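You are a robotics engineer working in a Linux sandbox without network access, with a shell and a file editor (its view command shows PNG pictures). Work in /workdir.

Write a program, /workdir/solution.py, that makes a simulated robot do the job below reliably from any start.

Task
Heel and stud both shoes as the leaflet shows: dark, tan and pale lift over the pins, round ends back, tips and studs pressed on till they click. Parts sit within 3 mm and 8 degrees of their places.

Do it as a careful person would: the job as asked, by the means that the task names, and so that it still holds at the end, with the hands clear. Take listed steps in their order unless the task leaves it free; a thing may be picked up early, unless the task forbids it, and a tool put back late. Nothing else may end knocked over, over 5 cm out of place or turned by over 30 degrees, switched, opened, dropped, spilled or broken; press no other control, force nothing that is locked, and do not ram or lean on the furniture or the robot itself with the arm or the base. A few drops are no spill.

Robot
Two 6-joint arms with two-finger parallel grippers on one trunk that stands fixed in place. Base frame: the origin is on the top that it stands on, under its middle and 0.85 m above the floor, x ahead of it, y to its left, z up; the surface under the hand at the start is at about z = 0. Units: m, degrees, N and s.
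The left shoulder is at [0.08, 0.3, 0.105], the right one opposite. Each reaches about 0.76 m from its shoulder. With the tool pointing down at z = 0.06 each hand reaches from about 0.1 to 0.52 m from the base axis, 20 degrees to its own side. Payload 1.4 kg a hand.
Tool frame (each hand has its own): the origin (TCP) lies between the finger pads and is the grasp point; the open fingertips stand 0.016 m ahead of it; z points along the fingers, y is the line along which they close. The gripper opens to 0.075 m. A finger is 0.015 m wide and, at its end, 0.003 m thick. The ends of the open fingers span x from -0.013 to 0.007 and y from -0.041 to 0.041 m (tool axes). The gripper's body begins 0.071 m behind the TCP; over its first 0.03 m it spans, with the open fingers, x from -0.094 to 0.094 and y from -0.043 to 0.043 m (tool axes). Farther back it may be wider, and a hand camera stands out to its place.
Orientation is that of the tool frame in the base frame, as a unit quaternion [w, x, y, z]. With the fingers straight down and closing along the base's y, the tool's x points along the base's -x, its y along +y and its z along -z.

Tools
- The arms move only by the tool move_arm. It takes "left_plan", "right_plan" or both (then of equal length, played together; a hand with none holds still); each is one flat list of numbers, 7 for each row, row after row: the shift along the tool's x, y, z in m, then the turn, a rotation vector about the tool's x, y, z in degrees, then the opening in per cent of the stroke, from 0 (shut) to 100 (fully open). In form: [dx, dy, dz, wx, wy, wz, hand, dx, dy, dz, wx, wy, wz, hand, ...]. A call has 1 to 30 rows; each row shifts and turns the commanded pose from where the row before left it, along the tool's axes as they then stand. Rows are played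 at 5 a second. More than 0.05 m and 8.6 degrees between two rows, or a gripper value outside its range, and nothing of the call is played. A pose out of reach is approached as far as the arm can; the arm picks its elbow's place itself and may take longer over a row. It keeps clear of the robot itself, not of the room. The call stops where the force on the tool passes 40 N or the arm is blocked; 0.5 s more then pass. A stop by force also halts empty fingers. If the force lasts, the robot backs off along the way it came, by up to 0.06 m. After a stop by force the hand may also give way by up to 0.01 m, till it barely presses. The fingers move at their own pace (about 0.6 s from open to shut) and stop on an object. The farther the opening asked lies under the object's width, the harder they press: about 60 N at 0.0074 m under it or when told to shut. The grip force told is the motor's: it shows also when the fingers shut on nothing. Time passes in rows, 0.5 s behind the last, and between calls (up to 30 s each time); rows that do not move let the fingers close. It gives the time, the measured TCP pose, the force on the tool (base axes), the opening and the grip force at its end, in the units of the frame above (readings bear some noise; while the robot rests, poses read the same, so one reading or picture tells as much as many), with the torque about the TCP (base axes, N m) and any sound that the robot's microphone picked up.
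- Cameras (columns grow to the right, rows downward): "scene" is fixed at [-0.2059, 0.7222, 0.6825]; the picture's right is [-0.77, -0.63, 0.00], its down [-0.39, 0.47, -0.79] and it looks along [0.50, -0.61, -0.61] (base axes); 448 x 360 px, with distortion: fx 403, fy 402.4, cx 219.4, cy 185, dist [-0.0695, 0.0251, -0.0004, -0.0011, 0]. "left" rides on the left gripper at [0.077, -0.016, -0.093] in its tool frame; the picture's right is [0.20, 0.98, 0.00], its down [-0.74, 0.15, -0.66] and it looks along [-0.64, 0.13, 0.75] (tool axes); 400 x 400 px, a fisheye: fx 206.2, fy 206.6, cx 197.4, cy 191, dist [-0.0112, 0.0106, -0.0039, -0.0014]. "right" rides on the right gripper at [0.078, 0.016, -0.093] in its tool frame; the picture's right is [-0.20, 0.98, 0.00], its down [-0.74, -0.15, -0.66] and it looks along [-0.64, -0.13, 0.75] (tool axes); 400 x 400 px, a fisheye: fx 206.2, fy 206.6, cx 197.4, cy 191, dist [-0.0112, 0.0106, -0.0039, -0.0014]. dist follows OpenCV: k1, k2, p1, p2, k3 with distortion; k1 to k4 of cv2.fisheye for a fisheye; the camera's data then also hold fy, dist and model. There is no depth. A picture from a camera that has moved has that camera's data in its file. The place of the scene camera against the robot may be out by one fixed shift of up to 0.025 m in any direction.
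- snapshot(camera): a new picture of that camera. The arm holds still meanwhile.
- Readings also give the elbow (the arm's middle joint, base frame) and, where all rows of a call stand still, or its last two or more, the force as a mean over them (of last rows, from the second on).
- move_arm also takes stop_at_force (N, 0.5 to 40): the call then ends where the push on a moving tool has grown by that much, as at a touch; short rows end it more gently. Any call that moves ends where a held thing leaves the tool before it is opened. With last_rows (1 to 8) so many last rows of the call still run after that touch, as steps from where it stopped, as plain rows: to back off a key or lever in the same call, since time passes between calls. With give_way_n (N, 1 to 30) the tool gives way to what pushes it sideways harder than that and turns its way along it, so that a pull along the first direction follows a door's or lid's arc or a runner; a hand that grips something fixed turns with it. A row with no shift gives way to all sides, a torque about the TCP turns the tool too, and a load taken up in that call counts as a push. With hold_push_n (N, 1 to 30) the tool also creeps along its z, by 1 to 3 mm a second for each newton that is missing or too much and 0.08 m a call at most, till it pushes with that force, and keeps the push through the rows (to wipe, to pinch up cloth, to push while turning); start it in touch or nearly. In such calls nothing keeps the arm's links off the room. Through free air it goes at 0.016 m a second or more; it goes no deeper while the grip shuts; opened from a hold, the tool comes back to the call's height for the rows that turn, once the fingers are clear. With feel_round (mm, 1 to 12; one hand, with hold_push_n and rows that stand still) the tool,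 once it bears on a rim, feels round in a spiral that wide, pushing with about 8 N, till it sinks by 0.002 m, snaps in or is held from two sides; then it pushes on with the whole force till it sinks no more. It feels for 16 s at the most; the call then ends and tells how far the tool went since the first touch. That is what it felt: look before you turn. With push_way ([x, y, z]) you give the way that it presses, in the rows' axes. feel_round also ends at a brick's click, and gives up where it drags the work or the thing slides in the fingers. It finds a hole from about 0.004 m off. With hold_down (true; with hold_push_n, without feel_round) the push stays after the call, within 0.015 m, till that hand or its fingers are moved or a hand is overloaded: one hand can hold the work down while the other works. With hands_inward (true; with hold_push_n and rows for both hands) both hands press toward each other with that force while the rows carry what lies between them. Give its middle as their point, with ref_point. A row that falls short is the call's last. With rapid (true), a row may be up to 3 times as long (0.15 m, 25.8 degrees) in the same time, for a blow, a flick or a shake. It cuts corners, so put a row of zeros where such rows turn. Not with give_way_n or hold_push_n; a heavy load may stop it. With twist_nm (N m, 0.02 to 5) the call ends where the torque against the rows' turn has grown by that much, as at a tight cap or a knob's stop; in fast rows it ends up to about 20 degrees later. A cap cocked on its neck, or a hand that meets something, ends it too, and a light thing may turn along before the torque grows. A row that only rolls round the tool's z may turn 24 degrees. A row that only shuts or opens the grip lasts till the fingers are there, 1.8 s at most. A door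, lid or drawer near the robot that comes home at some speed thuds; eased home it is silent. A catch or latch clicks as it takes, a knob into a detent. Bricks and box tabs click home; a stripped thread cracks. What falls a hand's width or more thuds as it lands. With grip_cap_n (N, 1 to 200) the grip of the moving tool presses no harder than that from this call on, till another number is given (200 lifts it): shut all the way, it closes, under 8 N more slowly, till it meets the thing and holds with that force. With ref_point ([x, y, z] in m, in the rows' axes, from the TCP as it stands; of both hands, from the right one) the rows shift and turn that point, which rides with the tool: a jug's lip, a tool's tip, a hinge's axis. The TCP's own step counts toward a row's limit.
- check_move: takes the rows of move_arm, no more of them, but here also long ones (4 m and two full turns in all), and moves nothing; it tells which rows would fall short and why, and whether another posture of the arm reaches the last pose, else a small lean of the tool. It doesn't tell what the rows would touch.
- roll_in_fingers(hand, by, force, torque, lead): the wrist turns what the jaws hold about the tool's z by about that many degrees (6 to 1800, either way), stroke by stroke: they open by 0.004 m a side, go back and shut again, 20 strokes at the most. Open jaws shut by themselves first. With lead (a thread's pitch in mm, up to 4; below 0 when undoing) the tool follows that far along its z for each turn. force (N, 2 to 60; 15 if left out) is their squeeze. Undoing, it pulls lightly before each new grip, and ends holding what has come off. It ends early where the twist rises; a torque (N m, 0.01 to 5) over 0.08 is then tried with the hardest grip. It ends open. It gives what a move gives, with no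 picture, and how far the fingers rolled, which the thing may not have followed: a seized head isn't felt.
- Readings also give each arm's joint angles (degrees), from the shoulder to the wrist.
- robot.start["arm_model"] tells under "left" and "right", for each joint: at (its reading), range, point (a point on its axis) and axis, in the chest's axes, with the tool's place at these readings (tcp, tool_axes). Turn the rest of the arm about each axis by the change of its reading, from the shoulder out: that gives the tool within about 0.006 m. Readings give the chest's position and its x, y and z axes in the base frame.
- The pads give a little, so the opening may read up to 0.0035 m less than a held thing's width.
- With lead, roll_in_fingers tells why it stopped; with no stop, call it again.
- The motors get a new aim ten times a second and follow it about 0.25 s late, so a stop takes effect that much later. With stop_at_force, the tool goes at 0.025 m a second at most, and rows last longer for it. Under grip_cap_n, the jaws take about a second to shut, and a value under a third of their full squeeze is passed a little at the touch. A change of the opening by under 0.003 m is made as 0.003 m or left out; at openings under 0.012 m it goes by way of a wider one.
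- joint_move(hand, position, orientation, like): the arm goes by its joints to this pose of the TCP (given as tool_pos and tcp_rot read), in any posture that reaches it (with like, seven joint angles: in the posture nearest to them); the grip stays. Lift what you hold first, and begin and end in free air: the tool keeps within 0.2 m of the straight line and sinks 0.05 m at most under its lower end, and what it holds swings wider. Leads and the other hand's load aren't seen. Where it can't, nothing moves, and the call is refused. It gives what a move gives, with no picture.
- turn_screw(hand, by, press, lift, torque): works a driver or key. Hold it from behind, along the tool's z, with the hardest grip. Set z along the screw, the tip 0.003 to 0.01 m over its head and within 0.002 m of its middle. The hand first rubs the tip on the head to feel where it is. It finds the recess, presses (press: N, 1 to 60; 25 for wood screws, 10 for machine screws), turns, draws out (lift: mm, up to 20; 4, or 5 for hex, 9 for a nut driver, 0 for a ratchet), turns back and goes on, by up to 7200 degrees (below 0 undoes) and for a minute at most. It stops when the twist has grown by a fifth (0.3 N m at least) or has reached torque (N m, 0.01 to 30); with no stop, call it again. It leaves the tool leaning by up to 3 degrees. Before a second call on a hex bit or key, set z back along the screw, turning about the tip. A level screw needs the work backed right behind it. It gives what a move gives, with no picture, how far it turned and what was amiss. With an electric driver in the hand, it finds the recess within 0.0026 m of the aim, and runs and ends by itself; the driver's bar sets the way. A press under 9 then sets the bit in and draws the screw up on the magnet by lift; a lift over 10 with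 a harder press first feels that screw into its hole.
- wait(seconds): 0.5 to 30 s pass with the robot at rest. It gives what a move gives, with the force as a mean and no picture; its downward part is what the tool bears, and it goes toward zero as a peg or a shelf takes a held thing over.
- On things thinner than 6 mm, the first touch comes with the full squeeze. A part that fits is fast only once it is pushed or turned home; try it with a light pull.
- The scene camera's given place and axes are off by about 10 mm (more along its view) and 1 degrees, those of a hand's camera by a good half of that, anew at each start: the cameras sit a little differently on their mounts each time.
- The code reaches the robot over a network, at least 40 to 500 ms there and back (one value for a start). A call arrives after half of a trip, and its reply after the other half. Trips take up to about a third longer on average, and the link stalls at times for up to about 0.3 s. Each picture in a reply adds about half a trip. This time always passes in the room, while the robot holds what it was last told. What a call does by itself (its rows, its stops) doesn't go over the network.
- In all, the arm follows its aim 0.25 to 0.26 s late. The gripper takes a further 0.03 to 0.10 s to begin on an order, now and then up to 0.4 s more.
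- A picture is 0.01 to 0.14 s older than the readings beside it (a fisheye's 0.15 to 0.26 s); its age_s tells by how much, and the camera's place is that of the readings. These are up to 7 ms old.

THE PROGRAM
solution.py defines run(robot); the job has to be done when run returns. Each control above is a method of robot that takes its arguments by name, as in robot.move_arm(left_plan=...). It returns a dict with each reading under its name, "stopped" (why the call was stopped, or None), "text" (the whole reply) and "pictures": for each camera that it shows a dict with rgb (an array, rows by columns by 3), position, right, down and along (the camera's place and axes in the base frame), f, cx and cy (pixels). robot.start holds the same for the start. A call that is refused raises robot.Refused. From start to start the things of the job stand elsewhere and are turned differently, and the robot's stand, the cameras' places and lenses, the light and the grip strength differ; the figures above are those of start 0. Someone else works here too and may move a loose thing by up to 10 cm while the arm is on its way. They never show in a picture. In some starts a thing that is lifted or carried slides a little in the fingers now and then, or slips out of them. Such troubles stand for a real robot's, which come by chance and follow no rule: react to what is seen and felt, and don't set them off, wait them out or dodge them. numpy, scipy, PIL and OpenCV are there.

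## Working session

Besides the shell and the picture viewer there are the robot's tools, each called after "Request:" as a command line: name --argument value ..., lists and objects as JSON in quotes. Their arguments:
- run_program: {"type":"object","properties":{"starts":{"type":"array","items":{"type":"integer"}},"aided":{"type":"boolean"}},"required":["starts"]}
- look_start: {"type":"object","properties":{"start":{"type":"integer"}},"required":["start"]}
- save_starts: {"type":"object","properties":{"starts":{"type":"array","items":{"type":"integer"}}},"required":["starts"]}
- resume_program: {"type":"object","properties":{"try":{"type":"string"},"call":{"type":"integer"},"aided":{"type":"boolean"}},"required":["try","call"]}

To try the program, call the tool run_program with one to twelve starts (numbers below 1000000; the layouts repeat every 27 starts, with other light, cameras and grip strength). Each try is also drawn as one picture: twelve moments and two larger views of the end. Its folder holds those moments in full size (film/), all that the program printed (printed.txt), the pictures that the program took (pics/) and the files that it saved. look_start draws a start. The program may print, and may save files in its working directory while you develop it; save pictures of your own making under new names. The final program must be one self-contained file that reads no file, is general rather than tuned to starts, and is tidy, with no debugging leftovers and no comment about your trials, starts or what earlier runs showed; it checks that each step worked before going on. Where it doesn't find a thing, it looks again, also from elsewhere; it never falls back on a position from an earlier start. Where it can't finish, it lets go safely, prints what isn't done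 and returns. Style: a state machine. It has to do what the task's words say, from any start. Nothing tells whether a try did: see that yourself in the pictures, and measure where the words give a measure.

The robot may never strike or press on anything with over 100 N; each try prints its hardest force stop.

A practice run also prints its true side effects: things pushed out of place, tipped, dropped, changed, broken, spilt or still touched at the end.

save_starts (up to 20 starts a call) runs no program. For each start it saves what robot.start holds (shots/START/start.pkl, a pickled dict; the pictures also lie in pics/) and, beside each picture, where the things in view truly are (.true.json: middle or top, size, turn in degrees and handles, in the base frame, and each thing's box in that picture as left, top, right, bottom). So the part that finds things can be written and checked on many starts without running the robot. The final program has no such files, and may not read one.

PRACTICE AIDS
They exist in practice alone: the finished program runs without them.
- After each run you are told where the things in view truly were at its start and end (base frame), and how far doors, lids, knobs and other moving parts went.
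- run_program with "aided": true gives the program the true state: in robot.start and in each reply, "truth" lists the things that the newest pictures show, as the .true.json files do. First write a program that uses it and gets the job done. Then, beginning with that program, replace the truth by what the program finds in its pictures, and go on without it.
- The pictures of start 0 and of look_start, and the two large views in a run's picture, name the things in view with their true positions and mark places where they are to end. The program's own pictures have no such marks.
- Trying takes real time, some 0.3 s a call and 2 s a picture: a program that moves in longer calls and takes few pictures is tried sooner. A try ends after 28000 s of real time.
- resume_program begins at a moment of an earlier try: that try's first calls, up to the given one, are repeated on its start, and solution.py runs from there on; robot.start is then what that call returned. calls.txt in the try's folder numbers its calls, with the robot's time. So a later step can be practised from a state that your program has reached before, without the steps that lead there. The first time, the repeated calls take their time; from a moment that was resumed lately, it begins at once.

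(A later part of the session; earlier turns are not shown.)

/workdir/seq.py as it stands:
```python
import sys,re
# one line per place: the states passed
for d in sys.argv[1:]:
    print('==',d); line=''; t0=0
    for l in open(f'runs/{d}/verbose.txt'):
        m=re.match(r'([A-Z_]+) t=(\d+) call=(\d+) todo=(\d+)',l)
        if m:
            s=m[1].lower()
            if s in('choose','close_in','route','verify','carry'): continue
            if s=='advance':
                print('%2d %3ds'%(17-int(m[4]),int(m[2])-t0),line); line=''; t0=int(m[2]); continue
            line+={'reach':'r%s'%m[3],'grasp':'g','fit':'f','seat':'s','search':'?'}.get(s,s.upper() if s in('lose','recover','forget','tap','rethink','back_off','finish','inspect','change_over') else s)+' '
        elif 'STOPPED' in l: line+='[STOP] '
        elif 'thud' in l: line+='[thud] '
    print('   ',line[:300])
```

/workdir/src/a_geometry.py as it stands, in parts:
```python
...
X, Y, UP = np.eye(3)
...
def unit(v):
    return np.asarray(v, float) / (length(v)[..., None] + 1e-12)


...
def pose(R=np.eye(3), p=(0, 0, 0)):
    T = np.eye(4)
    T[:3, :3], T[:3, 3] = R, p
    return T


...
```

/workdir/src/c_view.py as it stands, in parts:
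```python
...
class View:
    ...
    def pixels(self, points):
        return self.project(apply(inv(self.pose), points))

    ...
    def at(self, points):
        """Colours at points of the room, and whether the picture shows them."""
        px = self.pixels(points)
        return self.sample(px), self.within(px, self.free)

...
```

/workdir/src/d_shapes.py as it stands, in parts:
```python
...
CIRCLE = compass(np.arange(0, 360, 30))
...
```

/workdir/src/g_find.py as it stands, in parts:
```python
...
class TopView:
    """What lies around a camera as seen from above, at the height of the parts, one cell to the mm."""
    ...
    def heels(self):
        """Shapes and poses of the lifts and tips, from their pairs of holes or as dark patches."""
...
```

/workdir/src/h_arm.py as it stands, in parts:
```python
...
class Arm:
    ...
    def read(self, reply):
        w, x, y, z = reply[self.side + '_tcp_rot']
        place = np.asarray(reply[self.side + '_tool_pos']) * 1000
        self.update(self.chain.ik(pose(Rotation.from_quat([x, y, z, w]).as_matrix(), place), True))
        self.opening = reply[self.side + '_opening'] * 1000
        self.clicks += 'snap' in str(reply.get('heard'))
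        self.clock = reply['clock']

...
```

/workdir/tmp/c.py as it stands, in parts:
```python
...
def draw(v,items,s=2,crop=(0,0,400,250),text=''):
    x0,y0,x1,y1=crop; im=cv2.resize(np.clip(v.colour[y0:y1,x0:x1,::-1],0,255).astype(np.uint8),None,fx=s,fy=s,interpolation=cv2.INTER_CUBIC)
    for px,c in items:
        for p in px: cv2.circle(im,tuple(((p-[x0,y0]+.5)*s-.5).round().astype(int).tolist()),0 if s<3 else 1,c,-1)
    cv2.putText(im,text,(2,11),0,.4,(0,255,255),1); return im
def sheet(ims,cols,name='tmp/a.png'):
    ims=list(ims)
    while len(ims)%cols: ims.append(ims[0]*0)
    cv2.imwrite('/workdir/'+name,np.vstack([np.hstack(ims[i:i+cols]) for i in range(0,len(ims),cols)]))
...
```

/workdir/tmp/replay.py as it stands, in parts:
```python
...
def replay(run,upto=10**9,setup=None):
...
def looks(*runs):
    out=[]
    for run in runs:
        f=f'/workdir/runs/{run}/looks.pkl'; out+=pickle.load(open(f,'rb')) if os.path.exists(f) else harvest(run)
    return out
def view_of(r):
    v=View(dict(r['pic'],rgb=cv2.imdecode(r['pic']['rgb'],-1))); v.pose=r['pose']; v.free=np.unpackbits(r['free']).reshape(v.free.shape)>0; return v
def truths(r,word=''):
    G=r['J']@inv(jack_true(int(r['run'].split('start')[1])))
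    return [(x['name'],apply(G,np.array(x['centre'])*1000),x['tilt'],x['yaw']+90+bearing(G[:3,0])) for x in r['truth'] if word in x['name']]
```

Request:
run_program --starts '[30,17,18,19,36,20,21,22,23,24,25,26]' --aided true

```text
start 30: the program ran to its end; ended at 1535 s after 890 calls; force stops 1, the hardest at 40 N; side effects: none; picture: runs/027_start30/film.png
truly, at the start (base frame, m): shoe jack middle [0.235, 0.058, 0.07], turned -90.0 degrees; dark heel lift middle [0.15, 0.358, 0.009], turned -165.0 degrees; tan heel lift middle [0.308, 0.369, 0.013], turned -92.0 degrees; pale heel lift middle [0.389, 0.383, 0.013], turned -64.0 degrees; dark heel lift middle [0.303, 0.274, 0.013], turned -92.0 degrees; tan heel lift middle [0.388, 0.271, 0.013], turned -92.0 degrees; pale heel lift middle [0.227, 0.258, 0.013], turned 103.0 degrees; rubber heel tip middle [0.165, 0.468, 0.009], turned -51.0 degrees; sole stud middle [0.221, -0.153, 0.008], turned -109.0 degrees; sole stud middle [0.157, -0.198, 0.008], turned 151.0 degrees; sole stud middle [0.26, -0.191, 0.016], turned -154.0 degrees; sole stud middle [0.22, -0.133, 0.008], turned 87.0 degrees; rubber heel tip middle [0.307, 0.466, 0.013], turned 60.0 degrees; sole stud middle [0.372, -0.153, 0.008], turned -114.0 degrees; sole stud middle [0.342, -0.328, 0.008], turned -68.0 degrees; sole stud middle [0.25, -0.353, 0.016], turned 111.0 degrees
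truly, at the end (base frame, m): shoe jack middle [0.235, 0.058, 0.07], turned -90.0 degrees; dark heel lift middle [0.147, -0.042, 0.11], turned -89.0 degrees; tan heel lift middle [0.148, -0.042, 0.12], turned -90.0 degrees; pale heel lift middle [0.149, 0.158, 0.13], turned -90.0 degrees; dark heel lift middle [0.146, 0.157, 0.11], turned -90.0 degrees; tan heel lift middle [0.147, 0.158, 0.12], turned -90.0 degrees; pale heel lift middle [0.148, -0.042, 0.13], turned -89.0 degrees; rubber heel tip middle [0.149, -0.042, 0.14], turned -90.0 degrees; sole stud middle [0.219, -0.123, 0.008], turned -113.0 degrees; sole stud middle [0.301, -0.06, 0.137], turned 19.0 degrees; sole stud middle [0.259, 0.179, 0.137], turned -117.0 degrees; sole stud middle [0.301, -0.024, 0.137], turned 70.0 degrees; rubber heel tip middle [0.149, 0.158, 0.14], turned -89.0 degrees; sole stud middle [0.301, 0.176, 0.137], turned -82.0 degrees; sole stud middle [0.259, 0.137, 0.137], turned -5.0 degrees; sole stud middle [0.259, -0.021, 0.137], turned -165.0 degrees
Not done: stud on the right shoe
real 2251 robot 1535 cpu 201 {'search': 12, 'rethink': 6, 'back_off': 17, 'forget': 3, 'grasp': 35, 'turn': 7, 'fit': 15, 'tap': 1, 'lose': 1, 'recover': 2, 'change_over': 1}

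start 17: the program ran to its end; ended at 783 s after 606 calls; force stops 0; side effects: none; picture: runs/027_start17/film.png
truly, at the start (base frame, m): shoe jack middle [0.234, 0.033, 0.07], turned -90.0 degrees; dark heel lift middle [0.198, 0.358, 0.013], turned 57.0 degrees; tan heel lift middle [0.311, 0.363, 0.013], turned -90.0 degrees; pale heel lift middle [0.396, 0.363, 0.013], turned -90.0 degrees; dark heel lift middle [0.31, 0.268, 0.013], turned -90.0 degrees; tan heel lift middle [0.395, 0.268, 0.013], turned -90.0 degrees; pale heel lift middle [0.228, 0.268, 0.013], turned -90.0 degrees; rubber heel tip middle [0.267, 0.458, 0.013], turned -90.0 degrees; sole stud middle [0.243, -0.257, 0.015], turned -111.0 degrees; sole stud middle [0.164, -0.191, 0.008], turned -93.0 degrees; sole stud middle [0.275, -0.396, 0.008], turned 32.0 degrees; rubber heel tip middle [0.357, 0.458, 0.013], turned -90.0 degrees; sole stud middle [0.38, -0.33, 0.008], turned 9.0 degrees; sole stud middle [0.316, -0.256, 0.016], turned -122.0 degrees; sole stud middle [0.129, -0.156, 0.008], turned 122.0 degrees; sole stud middle [0.255, -0.31, 0.016], turned 50.0 degrees
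truly, at the end (base frame, m): shoe jack middle [0.234, 0.032, 0.07], turned -90.0 degrees; dark heel lift middle [0.145, 0.132, 0.11], turned -91.0 degrees; tan heel lift middle [0.147, -0.069, 0.12], turned -89.0 degrees; pale heel lift middle [0.147, 0.132, 0.13], turned -89.0 degrees; dark heel lift middle [0.146, -0.068, 0.11], turned -90.0 degrees; tan heel lift middle [0.146, 0.131, 0.12], turned -90.0 degrees; pale heel lift middle [0.149, -0.068, 0.13], turned -89.0 degrees; rubber heel tip middle [0.149, -0.068, 0.14], turned -90.0 degrees; sole stud middle [0.299, 0.115, 0.137], turned -53.0 degrees; sole stud middle [0.258, 0.112, 0.137], turned -142.0 degrees; sole stud middle [0.259, -0.089, 0.138], turned -48.0 degrees; sole stud middle [0.301, -0.085, 0.137], turned 129.0 degrees; rubber heel tip middle [0.148, 0.132, 0.14], turned -90.0 degrees; sole stud middle [0.299, 0.151, 0.137], turned 77.0 degrees; sole stud middle [0.257, 0.154, 0.137], turned -72.0 degrees; sole stud middle [0.301, -0.049, 0.137], turned 164.0 degrees
Both shoes are heeled and studded.
real 1430 robot 782 cpu 66 {'forget': 1, 'grasp': 20, 'turn': 4, 'fit': 18, 'recover': 2, 'change_over': 1}

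start 18: the program ran to its end; ended at 625 s after 489 calls; force stops 0; side effects: none; picture: runs/027_start18/film.png
truly, at the start (base frame, m): shoe jack middle [0.235, 0.058, 0.07], turned -90.0 degrees; dark heel lift middle [0.189, 0.35, 0.013], turned 32.0 degrees; tan heel lift middle [0.223, 0.25, 0.013], turned -80.0 degrees; pale heel lift middle [0.395, 0.363, 0.013], turned -90.0 degrees; dark heel lift middle [0.308, 0.282, 0.013], turned 0.0 degrees; tan heel lift middle [0.39, 0.288, 0.013], turned -177.0 degrees; pale heel lift middle [0.242, 0.469, 0.013], turned -100.0 degrees; rubber heel tip middle [0.134, 0.239, 0.005], turned 176.0 degrees; sole stud middle [0.161, -0.148, 0.008], turned 144.0 degrees; sole stud middle [0.151, -0.215, 0.008], turned -59.0 degrees; sole stud middle [0.354, -0.316, 0.008], turned 107.0 degrees; rubber heel tip middle [0.329, 0.466, 0.013], turned 179.0 degrees; sole stud middle [0.385, -0.367, 0.008], turned 37.0 degrees; sole stud middle [0.369, -0.233, 0.008], turned -173.0 degrees; sole stud middle [0.318, -0.156, 0.008], turned -133.0 degrees; sole stud middle [0.262, -0.158, 0.008], turned 21.0 degrees
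truly, at the end (base frame, m): shoe jack middle [0.235, 0.058, 0.07], turned -90.0 degrees; dark heel lift middle [0.146, -0.042, 0.11], turned -90.0 degrees; tan heel lift middle [0.147, -0.042, 0.12], turned -90.0 degrees; pale heel lift middle [0.149, 0.158, 0.13], turned -88.0 degrees; dark heel lift middle [0.147, 0.158, 0.11], turned -89.0 degrees; tan heel lift middle [0.147, 0.158, 0.12], turned -88.0 degrees; pale heel lift middle [0.148, -0.042, 0.13], turned -89.0 degrees; rubber heel tip middle [0.134, 0.239, 0.005], turned 176.0 degrees; sole stud middle [0.182, -0.278, 0.016], turned -91.0 degrees; sole stud middle [0.161, -0.148, 0.008], turned 144.0 degrees; sole stud middle [0.354, -0.316, 0.008], turned 107.0 degrees; rubber heel tip middle [0.149, 0.158, 0.14], turned -90.0 degrees; sole stud middle [0.385, -0.367, 0.008], turned 37.0 degrees; sole stud middle [0.369, -0.233, 0.008], turned -173.0 degrees; sole stud middle [0.318, -0.156, 0.008], turned -133.0 degrees; sole stud middle [0.262, -0.158, 0.008], turned 21.0 degrees
Not done: tip on the right shoe, stud on the left shoe, stud on the left shoe, stud on the left shoe, stud on the left shoe, stud on the right shoe, stud on the right shoe, stud on the right shoe, stud on the right shoe
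real 887 robot 625 cpu 72 {'search': 51, 'grasp': 11, 'turn': 4, 'fit': 8, 'change_over': 2}

start 19: the program ran to its end; ended at 950 s after 714 calls; force stops 0; side effects: none; picture: runs/027_start19/film.png
truly, at the start (base frame, m): shoe jack middle [0.285, 0.058, 0.07], turned -90.0 degrees; dark heel lift middle [0.184, 0.291, 0.005], turned 131.0 degrees; tan heel lift middle [0.244, 0.471, 0.013], turned -73.0 degrees; pale heel lift middle [0.446, 0.394, 0.013], turned -34.0 degrees; dark heel lift middle [0.359, 0.268, 0.013], turned -90.0 degrees; tan heel lift middle [0.442, 0.287, 0.013], turned 78.0 degrees; pale heel lift middle [0.284, 0.25, 0.013], turned -3.0 degrees; rubber heel tip middle [0.282, 0.359, 0.013], turned -15.0 degrees; sole stud middle [0.188, -0.16, 0.008], turned -99.0 degrees; sole stud middle [0.209, -0.217, 0.008], turned 38.0 degrees; sole stud middle [0.285, -0.197, 0.015], turned 90.0 degrees; sole stud middle [0.37, -0.218, 0.016], turned -66.0 degrees; rubber heel tip middle [0.356, 0.394, 0.013], turned 173.0 degrees; sole stud middle [0.419, -0.154, 0.008], turned 120.0 degrees; sole stud middle [0.401, -0.3, 0.008], turned 25.0 degrees; sole stud middle [0.426, -0.365, 0.008], turned 19.0 degrees
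truly, at the end (base frame, m): shoe jack middle [0.285, 0.058, 0.07], turned -90.0 degrees; dark heel lift middle [0.197, -0.042, 0.11], turned -90.0 degrees; tan heel lift middle [0.197, -0.042, 0.12], turned -89.0 degrees; pale heel lift middle [0.198, -0.042, 0.13], turned -90.0 degrees; sole stud middle [0.351, -0.06, 0.137], turned -39.0 degrees; sole stud middle [0.309, 0.137, 0.137], turned 117.0 degrees; sole stud middle [0.351, -0.024, 0.137], turned 124.0 degrees; sole stud middle [0.351, 0.14, 0.137], turned -15.0 degrees; rubber heel tip middle [0.199, -0.042, 0.14], turned -90.0 degrees; sole stud middle [0.309, 0.179, 0.137], turned 93.0 degrees; stud board middle [0.297, -0.26, 0.009], turned -90.0 degrees; heel board middle [0.36, 0.363, 0.004], turned -90.0 degrees; eyelet press ram middle [0.37, -0.48, 0.109], slid to -0.0 (shut 0.0, open 0.022); eyelet press lever middle [0.345, -0.48, 0.299], turned to -0.0 degrees (shut 0.0, open 50.0); ball of yarn middle [0.28, 0.58, 0.03], turned 90.0 degrees; shoe leaflet middle [0.6, 0.258, 0.133], turned -90.0 degrees
truly, parts that move: eyelet press ram slides from 0 (shut) to 22 (open) mm: -0 at the start, -0 to -0 on the way, -0 at the end; work table third drawer slides from 0 (shut) to 296 (open) mm: 0 at the start, 0 to 0 on the way, 0 at the end; eyelet press lever turns from 0 (shut) to 50 (open) degrees: -0 at the start, -0 to -0 on the way, -0 at the end
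Both shoes are heeled and studded.
real 1707 robot 950 cpu 80 {'search': 1, 'rethink': 1, 'grasp': 24, 'turn': 8, 'fit': 18, 'tap': 3, 'change_over': 1}

start 36: the program ran to its end; ended at 1150 s after 916 calls; force stops 0; side effects: none; picture: runs/027_start36/film.png
truly, at the start (base frame, m): shoe jack middle [0.228, 0.058, 0.07], turned -90.0 degrees; dark heel lift middle [0.181, 0.397, 0.012], turned -141.0 degrees; tan heel lift middle [0.306, 0.353, 0.013], turned -136.0 degrees; pale heel lift middle [0.396, 0.363, 0.013], turned -90.0 degrees; dark heel lift middle [0.31, 0.268, 0.013], turned -90.0 degrees; tan heel lift middle [0.394, 0.268, 0.013], turned -90.0 degrees; pale heel lift middle [0.228, 0.268, 0.013], turned -90.0 degrees; rubber heel tip middle [0.267, 0.458, 0.013], turned -90.0 degrees; sole stud middle [0.164, -0.172, 0.008], turned -97.0 degrees; sole stud middle [0.164, -0.212, 0.008], turned -162.0 degrees; rubber heel tip middle [0.367, 0.443, 0.013], turned 44.0 degrees; sole stud middle [0.344, -0.212, 0.009], turned 87.0 degrees; sole stud middle [0.317, -0.15, 0.008], turned -52.0 degrees; sole stud middle [0.357, -0.38, 0.008], turned -71.0 degrees; sole stud middle [0.359, -0.169, 0.008], turned 126.0 degrees; label printer print button middle [0.54, -0.305, 0.07], slid to -0.0 (shut 0.0, open 0.002)
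truly, at the end (base frame, m): shoe jack middle [0.228, 0.058, 0.07], turned -90.0 degrees; dark heel lift middle [0.138, -0.042, 0.11], turned -89.0 degrees; tan heel lift middle [0.14, -0.042, 0.12], turned -90.0 degrees; pale heel lift middle [0.142, 0.158, 0.13], turned -91.0 degrees; dark heel lift middle [0.14, 0.158, 0.11], turned -90.0 degrees; tan heel lift middle [0.141, 0.158, 0.12], turned -90.0 degrees; pale heel lift middle [0.14, -0.042, 0.13], turned -90.0 degrees; rubber heel tip middle [0.141, -0.042, 0.14], turned -90.0 degrees; sole stud middle [0.252, 0.136, 0.137], turned -36.0 degrees; sole stud middle [0.293, -0.025, 0.137], turned -124.0 degrees; sole stud middle [0.251, -0.064, 0.137], turned -172.0 degrees; sole stud middle [0.293, -0.061, 0.137], turned 90.0 degrees; rubber heel tip middle [0.143, 0.158, 0.14], turned -90.0 degrees; sole stud middle [0.294, 0.139, 0.137], turned -150.0 degrees; sole stud middle [0.295, 0.175, 0.137], turned -17.0 degrees; sole stud middle [0.251, -0.022, 0.137], turned 66.0 degrees
truly, parts that move: label printer print button slides from 0 (shut) to 2 (open) mm: -0 at the start, -0 to -0 on the way, -0 at the end; label printer power switch turns from -7 (shut) to 7 (open) degrees: -7 at the start, -7 to -7 on the way, -7 at the end; eyelet press ram slides from 0 (shut) to 22 (open) mm: -0 at the start, -0 to -0 on the way, -0 at the end; parcel scale tare button slides from 0 (shut) to 2 (open) mm: -0 at the start, -0 to -0 on the way, -0 at the end
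Both shoes are heeled and studded.
real 2187 robot 1150 cpu 129 {'rethink': 1, 'back_off': 1, 'forget': 1, 'grasp': 29, 'turn': 13, 'fit': 24, 'tap': 4, 'recover': 2, 'change_over': 1}

start 20: the program ran to its end; ended at 799 s after 570 calls; force stops 0; side effects: none; picture: runs/027_start20/film.png
truly, at the start (base frame, m): shoe jack middle [0.285, 0.058, 0.07], turned -90.0 degrees; dark heel lift middle [0.23, 0.357, 0.012], turned 69.0 degrees; tan heel lift middle [0.374, 0.377, 0.013], turned 80.0 degrees; pale heel lift middle [0.446, 0.363, 0.013], turned -90.0 degrees; dark heel lift middle [0.357, 0.287, 0.013], turned -73.0 degrees; tan heel lift middle [0.445, 0.268, 0.013], turned -90.0 degrees; pale heel lift middle [0.266, 0.255, 0.013], turned -171.0 degrees; rubber heel tip middle [0.317, 0.458, 0.013], turned -90.0 degrees; sole stud middle [0.27, -0.197, 0.02], turned -90.0 degrees; sole stud middle [0.236, -0.235, 0.016], turned -126.0 degrees; sole stud middle [0.27, -0.297, 0.02], turned -90.0 degrees; sole stud middle [0.307, -0.39, 0.008], turned -44.0 degrees; rubber heel tip middle [0.425, 0.462, 0.013], turned 88.0 degrees; sole stud middle [0.418, -0.242, 0.008], turned 160.0 degrees; sole stud middle [0.372, -0.337, 0.016], turned 92.0 degrees; sole stud middle [0.402, -0.289, 0.008], turned -128.0 degrees
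truly, at the end (base frame, m): shoe jack middle [0.285, 0.058, 0.07], turned -90.0 degrees; dark heel lift middle [0.196, -0.042, 0.11], turned -90.0 degrees; tan heel lift middle [0.197, -0.042, 0.12], turned -89.0 degrees; pale heel lift middle [0.198, 0.158, 0.13], turned -89.0 degrees; dark heel lift middle [0.196, 0.158, 0.11], turned -89.0 degrees; tan heel lift middle [0.197, 0.158, 0.12], turned -89.0 degrees; pale heel lift middle [0.198, -0.042, 0.13], turned -90.0 degrees; rubber heel tip middle [0.199, -0.042, 0.14], turned -90.0 degrees; sole stud middle [0.309, 0.137, 0.137], turned -59.0 degrees; sole stud middle [0.309, -0.063, 0.137], turned -136.0 degrees; sole stud middle [0.309, -0.021, 0.137], turned -23.0 degrees; sole stud middle [0.351, 0.14, 0.137], turned 30.0 degrees; rubber heel tip middle [0.199, 0.158, 0.14], turned -90.0 degrees; sole stud middle [0.309, 0.179, 0.137], turned -144.0 degrees; sole stud middle [0.351, 0.176, 0.137], turned 157.0 degrees; sole stud middle [0.351, -0.024, 0.137], turned -91.0 degrees
Both shoes are heeled and studded.
real 1426 robot 799 cpu 51 {'grasp': 21, 'turn': 5, 'fit': 16, 'change_over': 1}

start 21: the program ran to its end; ended at 911 s after 620 calls; force stops 0; side effects: none; picture: runs/027_start21/film.png
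truly, at the start (base frame, m): shoe jack middle [0.232, 0.045, 0.07], turned -92.0 degrees; dark heel lift middle [0.197, 0.361, 0.013], turned 124.0 degrees; tan heel lift middle [0.31, 0.363, 0.013], turned -90.0 degrees; pale heel lift middle [0.395, 0.363, 0.013], turned -90.0 degrees; dark heel lift middle [0.309, 0.268, 0.013], turned -90.0 degrees; tan heel lift middle [0.394, 0.268, 0.013], turned -90.0 degrees; pale heel lift middle [0.227, 0.268, 0.013], turned -90.0 degrees; rubber heel tip middle [0.223, 0.466, 0.013], turned -30.0 degrees; sole stud middle [0.251, -0.301, 0.015], turned 122.0 degrees; sole stud middle [0.155, -0.263, 0.008], turned -62.0 degrees; sole stud middle [0.252, -0.237, 0.016], turned 151.0 degrees; rubber heel tip middle [0.303, 0.453, 0.013], turned -64.0 degrees; sole stud middle [0.357, -0.182, 0.008], turned 3.0 degrees; sole stud middle [0.24, -0.408, 0.008], turned -46.0 degrees; sole stud middle [0.368, -0.321, 0.008], turned 145.0 degrees; sole stud middle [0.315, -0.291, 0.016], turned 8.0 degrees
truly, at the end (base frame, m): shoe jack middle [0.232, 0.045, 0.07], turned -92.0 degrees; dark heel lift middle [0.14, -0.051, 0.11], turned -92.0 degrees; tan heel lift middle [0.142, -0.052, 0.12], turned -91.0 degrees; pale heel lift middle [0.142, -0.051, 0.13], turned -92.0 degrees; sole stud middle [0.26, 0.166, 0.137], turned -161.0 degrees; sole stud middle [0.295, -0.075, 0.137], turned 178.0 degrees; sole stud middle [0.259, 0.124, 0.137], turned -151.0 degrees; rubber heel tip middle [0.143, -0.052, 0.14], turned -92.0 degrees; sole stud middle [0.301, 0.125, 0.137], turned 45.0 degrees; sole stud middle [0.302, 0.161, 0.137], turned -149.0 degrees; heel board middle [0.31, 0.363, 0.004], turned -90.0 degrees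; stud board middle [0.255, -0.272, 0.009], turned -90.0 degrees; eyelet press ram middle [0.32, -0.48, 0.109], slid to -0.0 (shut 0.0, open 0.022); eyelet press lever middle [0.295, -0.48, 0.299], turned to -0.0 degrees (shut 0.0, open 50.0); label printer print button middle [0.54, -0.305, 0.07], slid to -0.0 (shut 0.0, open 0.002); shoe leaflet middle [0.55, 0.258, 0.133], turned -90.0 degrees
truly, parts that move: eyelet press ram slides from 0 (shut) to 22 (open) mm: -0 at the start, -0 to -0 on the way, -0 at the end; label printer power switch turns from -7 (shut) to 7 (open) degrees: -7 at the start, -7 to -7 on the way, -7 at the end; eyelet press lever turns from 0 (shut) to 50 (open) degrees: -0 at the start, -0 to -0 on the way, -0 at the end; label printer print button slides from 0 (shut) to 2 (open) mm: -0 at the start, -0 to -0 on the way, -0 at the end
Both shoes are heeled and studded.
real 1652 robot 911 cpu 77 {'rethink': 3, 'grasp': 20, 'turn': 3, 'fit': 16, 'tap': 4, 'lose': 1, 'recover': 1, 'change_over': 1}

start 22: the program ran to its end; ended at 1078 s after 634 calls; force stops 0; side effects: none; picture: runs/027_start22/film.png
truly, at the start (base frame, m): shoe jack middle [0.235, 0.058, 0.07], turned -90.0 degrees; tan heel lift middle [0.307, 0.351, 0.013], turned 151.0 degrees; pale heel lift middle [0.396, 0.363, 0.013], turned -90.0 degrees; dark heel lift middle [0.31, 0.268, 0.013], turned -90.0 degrees; tan heel lift middle [0.395, 0.268, 0.013], turned -90.0 degrees; pale heel lift middle [0.228, 0.268, 0.013], turned -90.0 degrees; rubber heel tip middle [0.267, 0.458, 0.013], turned -90.0 degrees; sole stud middle [0.182, -0.176, 0.016], turned 153.0 degrees; sole stud middle [0.248, -0.186, 0.016], turned -73.0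 degrees; sole stud middle [0.382, -0.334, 0.008], turned -151.0 degrees; rubber heel tip middle [0.364, 0.438, 0.013], turned 44.0 degrees; sole stud middle [0.302, -0.397, 0.008], turned 76.0 degrees; sole stud middle [0.264, -0.144, 0.008], turned 16.0 degrees; sole stud middle [0.363, -0.155, 0.008], turned -72.0 degrees; sole stud middle [0.356, -0.382, 0.008], turned -5.0 degrees; label printer print button middle [0.54, -0.305, 0.07], slid to -0.0 (shut 0.0, open 0.002)
truly, at the end (base frame, m): shoe jack middle [0.235, 0.058, 0.07], turned -90.0 degrees; dark heel lift middle [0.147, -0.042, 0.11], turned -90.0 degrees; tan heel lift middle [0.148, 0.157, 0.12], turned -90.0 degrees; pale heel lift middle [0.148, 0.157, 0.13], turned -90.0 degrees; dark heel lift middle [0.147, 0.157, 0.11], turned -90.0 degrees; tan heel lift middle [0.147, -0.043, 0.12], turned -90.0 degrees; pale heel lift middle [0.148, -0.043, 0.13], turned -90.0 degrees; rubber heel tip middle [0.149, -0.042, 0.14], turned -90.0 degrees; sole stud middle [0.259, -0.021, 0.137], turned -88.0 degrees; sole stud middle [0.259, 0.137, 0.137], turned -22.0 degrees; sole stud middle [0.259, -0.063, 0.137], turned -83.0 degrees; sole stud middle [0.259, 0.179, 0.137], turned -79.0 degrees; rubber heel tip middle [0.149, 0.158, 0.14], turned -90.0 degrees; sole stud middle [0.301, -0.024, 0.137], turned 130.0 degrees; sole stud middle [0.301, -0.06, 0.137], turned 55.0 degrees; sole stud middle [0.301, 0.176, 0.137], turned -39.0 degrees
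truly, parts that move: label printer print button slides from 0 (shut) to 2 (open) mm: -0 at the start, -0 to -0 on the way, -0 at the end
Both shoes are heeled and studded.
real 1903 robot 1078 cpu 69 {'rethink': 1, 'forget': 1, 'grasp': 20, 'turn': 4, 'fit': 19, 'tap': 3, 'change_over': 1}

start 23: the program ran to its end; ended at 2246 s after 1642 calls; force stops 0; side effects: none; picture: runs/027_start23/film.png
truly, at the start (base frame, m): shoe jack middle [0.235, 0.058, 0.07], turned -90.0 degrees; dark heel lift middle [0.192, 0.399, 0.013], turned -2.0 degrees; tan heel lift middle [0.311, 0.363, 0.013], turned -90.0 degrees; pale heel lift middle [0.395, 0.363, 0.013], turned -90.0 degrees; dark heel lift middle [0.309, 0.268, 0.013], turned -90.0 degrees; tan heel lift middle [0.394, 0.268, 0.013], turned -90.0 degrees; pale heel lift middle [0.228, 0.268, 0.013], turned -90.0 degrees; rubber heel tip middle [0.281, 0.433, 0.013], turned -12.0 degrees; sole stud middle [0.163, -0.202, 0.008], turned -36.0 degrees; sole stud middle [0.254, -0.266, 0.016], turned -26.0 degrees; sole stud middle [0.369, -0.396, 0.008], turned -48.0 degrees; rubber heel tip middle [0.357, 0.458, 0.013], turned -90.0 degrees; sole stud middle [0.228, -0.141, 0.008], turned 32.0 degrees; sole stud middle [0.159, -0.408, 0.008], turned 80.0 degrees; sole stud middle [0.362, -0.283, 0.008], turned -34.0 degrees; sole stud middle [0.357, -0.221, 0.008], turned 60.0 degrees
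truly, at the end (base frame, m): shoe jack middle [0.235, 0.058, 0.07], turned -90.0 degrees; dark heel lift middle [0.147, -0.042, 0.11], turned -90.0 degrees; tan heel lift middle [0.148, -0.042, 0.12], turned -90.0 degrees; pale heel lift middle [0.148, 0.158, 0.13], turned -90.0 degrees; dark heel lift middle [0.146, 0.158, 0.11], turned -88.0 degrees; tan heel lift middle [0.147, 0.158, 0.12], turned -88.0 degrees; pale heel lift middle [0.149, -0.042, 0.13], turned -90.0 degrees; rubber heel tip middle [0.149, 0.158, 0.14], turned -90.0 degrees; sole stud middle [0.259, 0.137, 0.137], turned 48.0 degrees; sole stud middle [0.301, -0.024, 0.137], turned -20.0 degrees; sole stud middle [0.286, -0.041, 0.143], turned 46.0 degrees; sole stud middle [0.259, 0.179, 0.137], turned 97.0 degrees; rubber heel tip middle [0.149, -0.042, 0.14], turned -90.0 degrees; sole stud middle [0.301, 0.14, 0.137], turned 41.0 degrees; sole stud middle [0.259, -0.063, 0.137], turned -70.0 degrees; sole stud middle [0.301, 0.176, 0.137], turned 105.0 degrees
truly, parts that move: label printer print button slides from 0 (shut) to 2 (open) mm: -0 at the start, -0 to -0 on the way, -0 at the end; eyelet press ram slides from 0 (shut) to 22 (open) mm: -0 at the start, -0 to -0 on the way, -0 at the end; label printer power switch turns from -7 (shut) to 7 (open) degrees: -7 at the start, -7 to -7 on the way, -7 at the end; parcel scale tare button slides from 0 (shut) to 2 (open) mm: -0 at the start, -0 to -0 on the way, -0 at the end
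Both shoes are heeled and studded.
real 4481 robot 2246 cpu 375 {'search': 12, 'rethink': 1, 'back_off': 31, 'grasp': 60, 'turn': 11, 'fit': 45, 'tap': 4, 'lose': 2, 'recover': 3, 'change_over': 1}

start 24: the program ran to its end; ended at 1415 s after 891 calls; force stops 0; side effects: none; picture: runs/027_start24/film.png
truly, at the start (base frame, m): shoe jack middle [0.283, 0.045, 0.07], turned -88.0 degrees; dark heel lift middle [0.233, 0.364, 0.013], turned 167.0 degrees; tan heel lift middle [0.185, 0.239, 0.005], turned -162.0 degrees; pale heel lift middle [0.445, 0.363, 0.013], turned -90.0 degrees; dark heel lift middle [0.236, 0.463, 0.013], turned -47.0 degrees; tan heel lift middle [0.444, 0.268, 0.013], turned -90.0 degrees; pale heel lift middle [0.277, 0.268, 0.013], turned -90.0 degrees; rubber heel tip middle [0.394, 0.438, 0.013], turned 98.0 degrees; sole stud middle [0.317, -0.176, 0.015], turned -132.0 degrees; sole stud middle [0.245, -0.284, 0.016], turned -116.0 degrees; sole stud middle [0.391, -0.41, 0.008], turned 148.0 degrees; rubber heel tip middle [0.342, 0.368, 0.013], turned 72.0 degrees; sole stud middle [0.3, -0.303, 0.016], turned 39.0 degrees; sole stud middle [0.307, -0.362, 0.016], turned -6.0 degrees; sole stud middle [0.189, -0.159, 0.008], turned 79.0 degrees; sole stud middle [0.381, -0.146, 0.008], turned -1.0 degrees
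truly, at the end (base frame, m): shoe jack middle [0.283, 0.045, 0.07], turned -88.0 degrees; dark heel lift middle [0.191, 0.142, 0.11], turned -88.0 degrees; tan heel lift middle [0.198, -0.058, 0.12], turned -87.0 degrees; pale heel lift middle [0.2, -0.057, 0.13], turned -88.0 degrees; dark heel lift middle [0.197, -0.057, 0.11], turned -88.0 degrees; tan heel lift middle [0.192, 0.142, 0.12], turned -88.0 degrees; pale heel lift middle [0.193, 0.142, 0.13], turned -87.0 degrees; rubber heel tip middle [0.2, -0.058, 0.14], turned -87.0 degrees; sole stud middle [0.305, 0.125, 0.137], turned 105.0 degrees; sole stud middle [0.347, 0.129, 0.137], turned -44.0 degrees; sole stud middle [0.352, -0.071, 0.137], turned -113.0 degrees; rubber heel tip middle [0.194, 0.142, 0.14], turned -88.0 degrees; sole stud middle [0.303, 0.167, 0.137], turned 109.0 degrees; sole stud middle [0.345, 0.165, 0.137], turned 71.0 degrees; sole stud middle [0.309, -0.033, 0.137], turned 70.0 degrees; stud board middle [0.305, -0.272, 0.009], turned -90.0 degrees
truly, parts that move: eyelet press ram slides from 0 (shut) to 22 (open) mm: -0 at the start, -0 to -0 on the way, -0 at the end; eyelet press lever turns from 0 (shut) to 50 (open) degrees: -0 at the start, -0 to -0 on the way, -0 at the end; label printer power switch turns from -7 (shut) to 7 (open) degrees: -7 at the start, -7 to -7 on the way, -7 at the end; parcel scale tare button slides from 0 (shut) to 2 (open) mm: -0 at the start, -0 to -0 on the way, -0 at the end; label printer print button slides from 0 (shut) to 2 (open) mm: -0 at the start, -0 to -0 on the way, -0 at the end
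Both shoes are heeled and studded.
real 2455 robot 1414 cpu 115 {'search': 1, 'rethink': 4, 'back_off': 5, 'forget': 1, 'grasp': 25, 'turn': 9, 'fit': 23, 'tap': 4, 'change_over': 1}

start 25: the program ran to its end; ended at 1041 s after 740 calls; force stops 0; side effects: none; picture: runs/027_start25/film.png
truly, at the start (base frame, m): shoe jack middle [0.285, 0.058, 0.07], turned -90.0 degrees; dark heel lift middle [0.174, 0.276, 0.005], turned -122.0 degrees; tan heel lift middle [0.224, 0.477, 0.011], turned -140.0 degrees; pale heel lift middle [0.445, 0.363, 0.013], turned -90.0 degrees; dark heel lift middle [0.359, 0.268, 0.013], turned -90.0 degrees; tan heel lift middle [0.444, 0.268, 0.013], turned -90.0 degrees; pale heel lift middle [0.313, 0.379, 0.013], turned 34.0 degrees; rubber heel tip middle [0.317, 0.458, 0.013], turned -90.0 degrees; sole stud middle [0.276, -0.136, 0.008], turned -137.0 degrees; sole stud middle [0.309, -0.261, 0.016], turned 86.0 degrees; sole stud middle [0.391, -0.403, 0.008], turned -82.0 degrees; rubber heel tip middle [0.407, 0.458, 0.013], turned -90.0 degrees; sole stud middle [0.212, -0.134, 0.008], turned 20.0 degrees; sole stud middle [0.416, -0.293, 0.008], turned 117.0 degrees; sole stud middle [0.305, -0.36, 0.016], turned -176.0 degrees; heel board middle [0.36, 0.363, 0.004], turned -90.0 degrees
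truly, at the end (base frame, m): shoe jack middle [0.285, 0.058, 0.07], turned -90.0 degrees; dark heel lift middle [0.197, -0.042, 0.11], turned -90.0 degrees; tan heel lift middle [0.198, -0.042, 0.12], turned -89.0 degrees; pale heel lift middle [0.199, -0.042, 0.13], turned -90.0 degrees; dark heel lift middle [0.197, 0.158, 0.11], turned -90.0 degrees; tan heel lift middle [0.197, 0.158, 0.12], turned -90.0 degrees; pale heel lift middle [0.199, 0.158, 0.13], turned -90.0 degrees; rubber heel tip middle [0.199, -0.042, 0.14], turned -90.0 degrees; sole stud middle [0.309, -0.063, 0.137], turned 1.0 degrees; sole stud middle [0.351, 0.176, 0.137], turned 137.0 degrees; sole stud middle [0.351, -0.06, 0.137], turned -150.0 degrees; sole stud middle [0.309, -0.021, 0.137], turned 55.0 degrees; rubber heel tip middle [0.199, 0.158, 0.14], turned -89.0 degrees; sole stud middle [0.351, -0.024, 0.137], turned -4.0 degrees; sole stud middle [0.309, 0.137, 0.137], turned 161.0 degrees; sole stud middle [0.351, 0.14, 0.137], turned 179.0 degrees
truly, parts that move: eyelet press ram slides from 0 (shut) to 22 (open) mm: -0 at the start, -0 to -0 on the way, -0 at the end; work table second drawer slides from 0 (shut) to 296 (open) mm: 0 at the start, 0 to 0 on the way, 0 at the end; label printer print button slides from 0 (shut) to 2 (open) mm: -0 at the start, -0 to -0 on the way, -0 at the end; parcel scale tare button slides from 0 (shut) to 2 (open) mm: -0 at the start, -0 to -0 on the way, -0 at the end
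Both shoes are heeled and studded.
real 1812 robot 1041 cpu 96 {'search': 3, 'back_off': 3, 'forget': 1, 'grasp': 25, 'turn': 9, 'fit': 16, 'tap': 2, 'change_over': 1}

start 26: the program ran to its end; ended at 1023 s after 629 calls; force stops 0; side effects: none; picture: runs/027_start26/film.png
truly, at the start (base frame, m): shoe jack middle [0.235, 0.058, 0.07], turned -90.0 degrees; dark heel lift middle [0.211, 0.379, 0.013], turned -95.0 degrees; tan heel lift middle [0.303, 0.343, 0.013], turned -105.0 degrees; pale heel lift middle [0.396, 0.363, 0.013], turned -90.0 degrees; dark heel lift middle [0.31, 0.268, 0.013], turned -90.0 degrees; tan heel lift middle [0.395, 0.268, 0.013], turned -90.0 degrees; pale heel lift middle [0.228, 0.268, 0.013], turned -90.0 degrees; rubber heel tip middle [0.267, 0.458, 0.013], turned -90.0 degrees; sole stud middle [0.257, -0.177, 0.016], turned -119.0 degrees; sole stud middle [0.197, -0.288, 0.015], turned -149.0 degrees; sole stud middle [0.236, -0.389, 0.008], turned -97.0 degrees; rubber heel tip middle [0.357, 0.458, 0.013], turned -90.0 degrees; sole stud middle [0.362, -0.304, 0.008], turned 8.0 degrees; sole stud middle [0.326, -0.196, 0.016], turned -6.0 degrees; sole stud middle [0.143, -0.15, 0.008], turned 13.0 degrees; sole stud middle [0.368, -0.189, 0.008], turned 39.0 degrees
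truly, at the end (base frame, m): shoe jack middle [0.235, 0.058, 0.07], turned -90.0 degrees; dark heel lift middle [0.146, -0.042, 0.11], turned -90.0 degrees; tan heel lift middle [0.147, -0.042, 0.12], turned -90.0 degrees; pale heel lift middle [0.148, 0.157, 0.13], turned -90.0 degrees; dark heel lift middle [0.146, 0.158, 0.11], turned -90.0 degrees; tan heel lift middle [0.148, 0.158, 0.12], turned -90.0 degrees; pale heel lift middle [0.148, -0.042, 0.13], turned -90.0 degrees; rubber heel tip middle [0.149, -0.042, 0.14], turned -90.0 degrees; sole stud middle [0.259, 0.179, 0.137], turned -83.0 degrees; sole stud middle [0.301, -0.06, 0.137], turned 54.0 degrees; sole stud middle [0.301, -0.024, 0.137], turned 17.0 degrees; rubber heel tip middle [0.149, 0.158, 0.14], turned -91.0 degrees; sole stud middle [0.259, 0.137, 0.137], turned 78.0 degrees; sole stud middle [0.301, 0.14, 0.137], turned 37.0 degrees; sole stud middle [0.259, -0.021, 0.137], turned -36.0 degrees; sole stud middle [0.301, 0.176, 0.137], turned 84.0 degrees
truly, parts that move: label printer power switch turns from -7 (shut) to 7 (open) degrees: -7 at the start, -7 to -7 on the way, -7 at the end; eyelet press ram slides from 0 (shut) to 22 (open) mm: -0 at the start, -0 to -0 on the way, -0 at the end; parcel scale tare button slides from 0 (shut) to 2 (open) mm: -0 at the start, -0 to -0 on the way, -0 at the end; label printer print button slides from 0 (shut) to 2 (open) mm: -0 at the start, -0 to -0 on the way, -0 at the end
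Both shoes are heeled and studded.
real 1705 robot 1022 cpu 74 {'search': 2, 'forget': 1, 'grasp': 22, 'turn': 5, 'fit': 16, 'tap': 1, 'lose': 1, 'recover': 1, 'change_over': 1}
```

```bash
cd /workdir
python3 seq.py 027_start30 027_start23 | cut -c1-330; python3 - <<'P'
exec(open('/workdir/tmp/replay.py').read())
L=looks('027_start18')
ims=[]
for r in L:
    if r['state'] in('search',) and r['side']=='left':
        v=view_of(r); p=np.array([t[1] for t in truths(r,'tip') if t[1][2]<50] or [[120,246,5.]])+4*UP; px=v.pixels(p); s=v.at(p[0]+25*CIRCLE)[1].mean()
        if s>0.8:
            print(r['n'],r['tool'][:3,3].round(),px[0].round(),'seen %.2f'%s,'steep %.2f'%unit(v.pose[:3,3]-p[0])[2],[(a.name,T[:3,3].round()) for a,T in TopView(v,14).heels()])
            ims.append(draw(v,[(v.pixels(p[0]+28*CIRCLE),(0,255,0))],1,(0,0,400,260),str(r['n'])))
sheet(ims[:4],4)
P
```

```text
== 027_start30
 1  73s calibrate survey r19 g f s 
 2  83s r48 g turn r74 g f s 
 3  39s r103 g f s 
 4  37s r128 g f s 
 5  36s r151 g f s 
 6  82s r174 g turn r194 g f s 
 7  46s r226 g f s 
 8  80s r253 g turn r273 g f s 
 9  82s CHANGE_OVER calibrate survey r322 g f s 
10  45s r348 g f s 
11  45s r374 g f s 
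12  62s r401 g f s TAP 
13  42s r439 g f s 
14  47s r465 g f s 
15 180s r492 FORGET r496 g turn r515 RETHINK r519 BACK_OFF r527 g turn r546 RETHINK r550 g turn r569 g f s 
    r599 g [STOP] RECOVER LOSE INSPECT survey r631 r631 r631 BACK_OFF r646 RECOVER r658 BACK_OFF ? r670 g turn r689 RETHINK ? r696 RETHINK r700 FORGET ? r707 g BACK_OFF r720 BACK_OFF r726 RETHINK r730 FORGET ? ? r740 r740 BACK_OFF ? ? r755 RETHINK ? r760 ? r760 ? ? ? r763 g BACK_OFF r776 g BACK_OFF r787
== 027_start23
 1  57s calibrate survey r19 g f s 
 2  69s r44 g turn r64 g f s 
 3  33s r94 g f s 
 4  33s r120 g f s 
 5  45s r151 g f f s 
 6  32s r195 g f s 
 7  35s r224 g f s 
 8  57s r253 g turn r272 g f s 
 9  88s CHANGE_OVER calibrate survey r327 g f s [STOP] TAP 
10  62s r362 RECOVER r369 g f s [STOP] TAP 
11 809s r404 g f s [STOP] INSPECT survey r453 g BACK_OFF r464 g BACK_OFF r477 g BACK_OFF r490 g BACK_OFF r501 g BACK_OFF r512 g BACK_OFF r523 g f f f f f f turn r619 g f f f f f f turn r715 g f f f f f f turn r817 g f f turn r861 g f f f f f f turn r955 g f s 
12 105s r985 g BACK_OFF r998 g BACK_OFF r1009 g [thud] BACK_OFF r1026 g BACK_OFF r1037 g f s 
13  95s r1064 g BACK_OFF r1077 g BACK_OFF r1088 g BACK_OFF r1099 g BACK_OFF r1110 g f s 
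14 162s r1136 g BACK_OFF r1147 RETHINK r1151 g BACK_OFF r1162 g BACK_OFF r1173 RECOVER r1175 g turn r1194 g turn r1214 g f s TAP 
15 226s r1252 g BACK_OFF r1265 g BACK_OFF r1276 g [STOP] RECOVER LOSE INSPECT survey r1309 g BACK_OFF r1320 g turn r1345 g turn r1364 g f f s TAP 
16 334s r1410 g BACK_OFF r1421 g BACK_OFF ? ? r1438 g BACK_OFF ? ? r1455 g BACK_OFF ? ? r1476 g BACK_OFF ? ? r1493 g BACK_OFF ? ? r1504 g BACK_OFF ? ? r1520 g BACK_OFF r1531 g BACK_OFF r1542 g [STOP] LOSE INSPECT survey r1584 g BACK_OFF r1597 BACK_OFF r1612 g f s 
    FINISH 
Not done: tip on the right shoe, stud on the left shoe, stud on the left shoe, stud on the left shoe, stud on the left shoe, stud on the right shoe, stud on the right shoe, stud on the right shoe, stud on the right shoe
319 [189. 409. 124.] [48. 97.] seen 1.00 steep 0.77 []
322 [188. 254. 124.] [224.  54.] seen 1.00 steep 0.99 []
325 [268. 261. 124.] [70. 98.] seen 1.00 steep 0.79 []
454 [187. 411. 124.] [48. 99.] seen 1.00 steep 0.76 []
457 [189. 254. 124.] [224.  53.] seen 1.00 steep 0.99 []
460 [269. 260. 125.] [70. 97.] seen 1.00 steep 0.79 []
```

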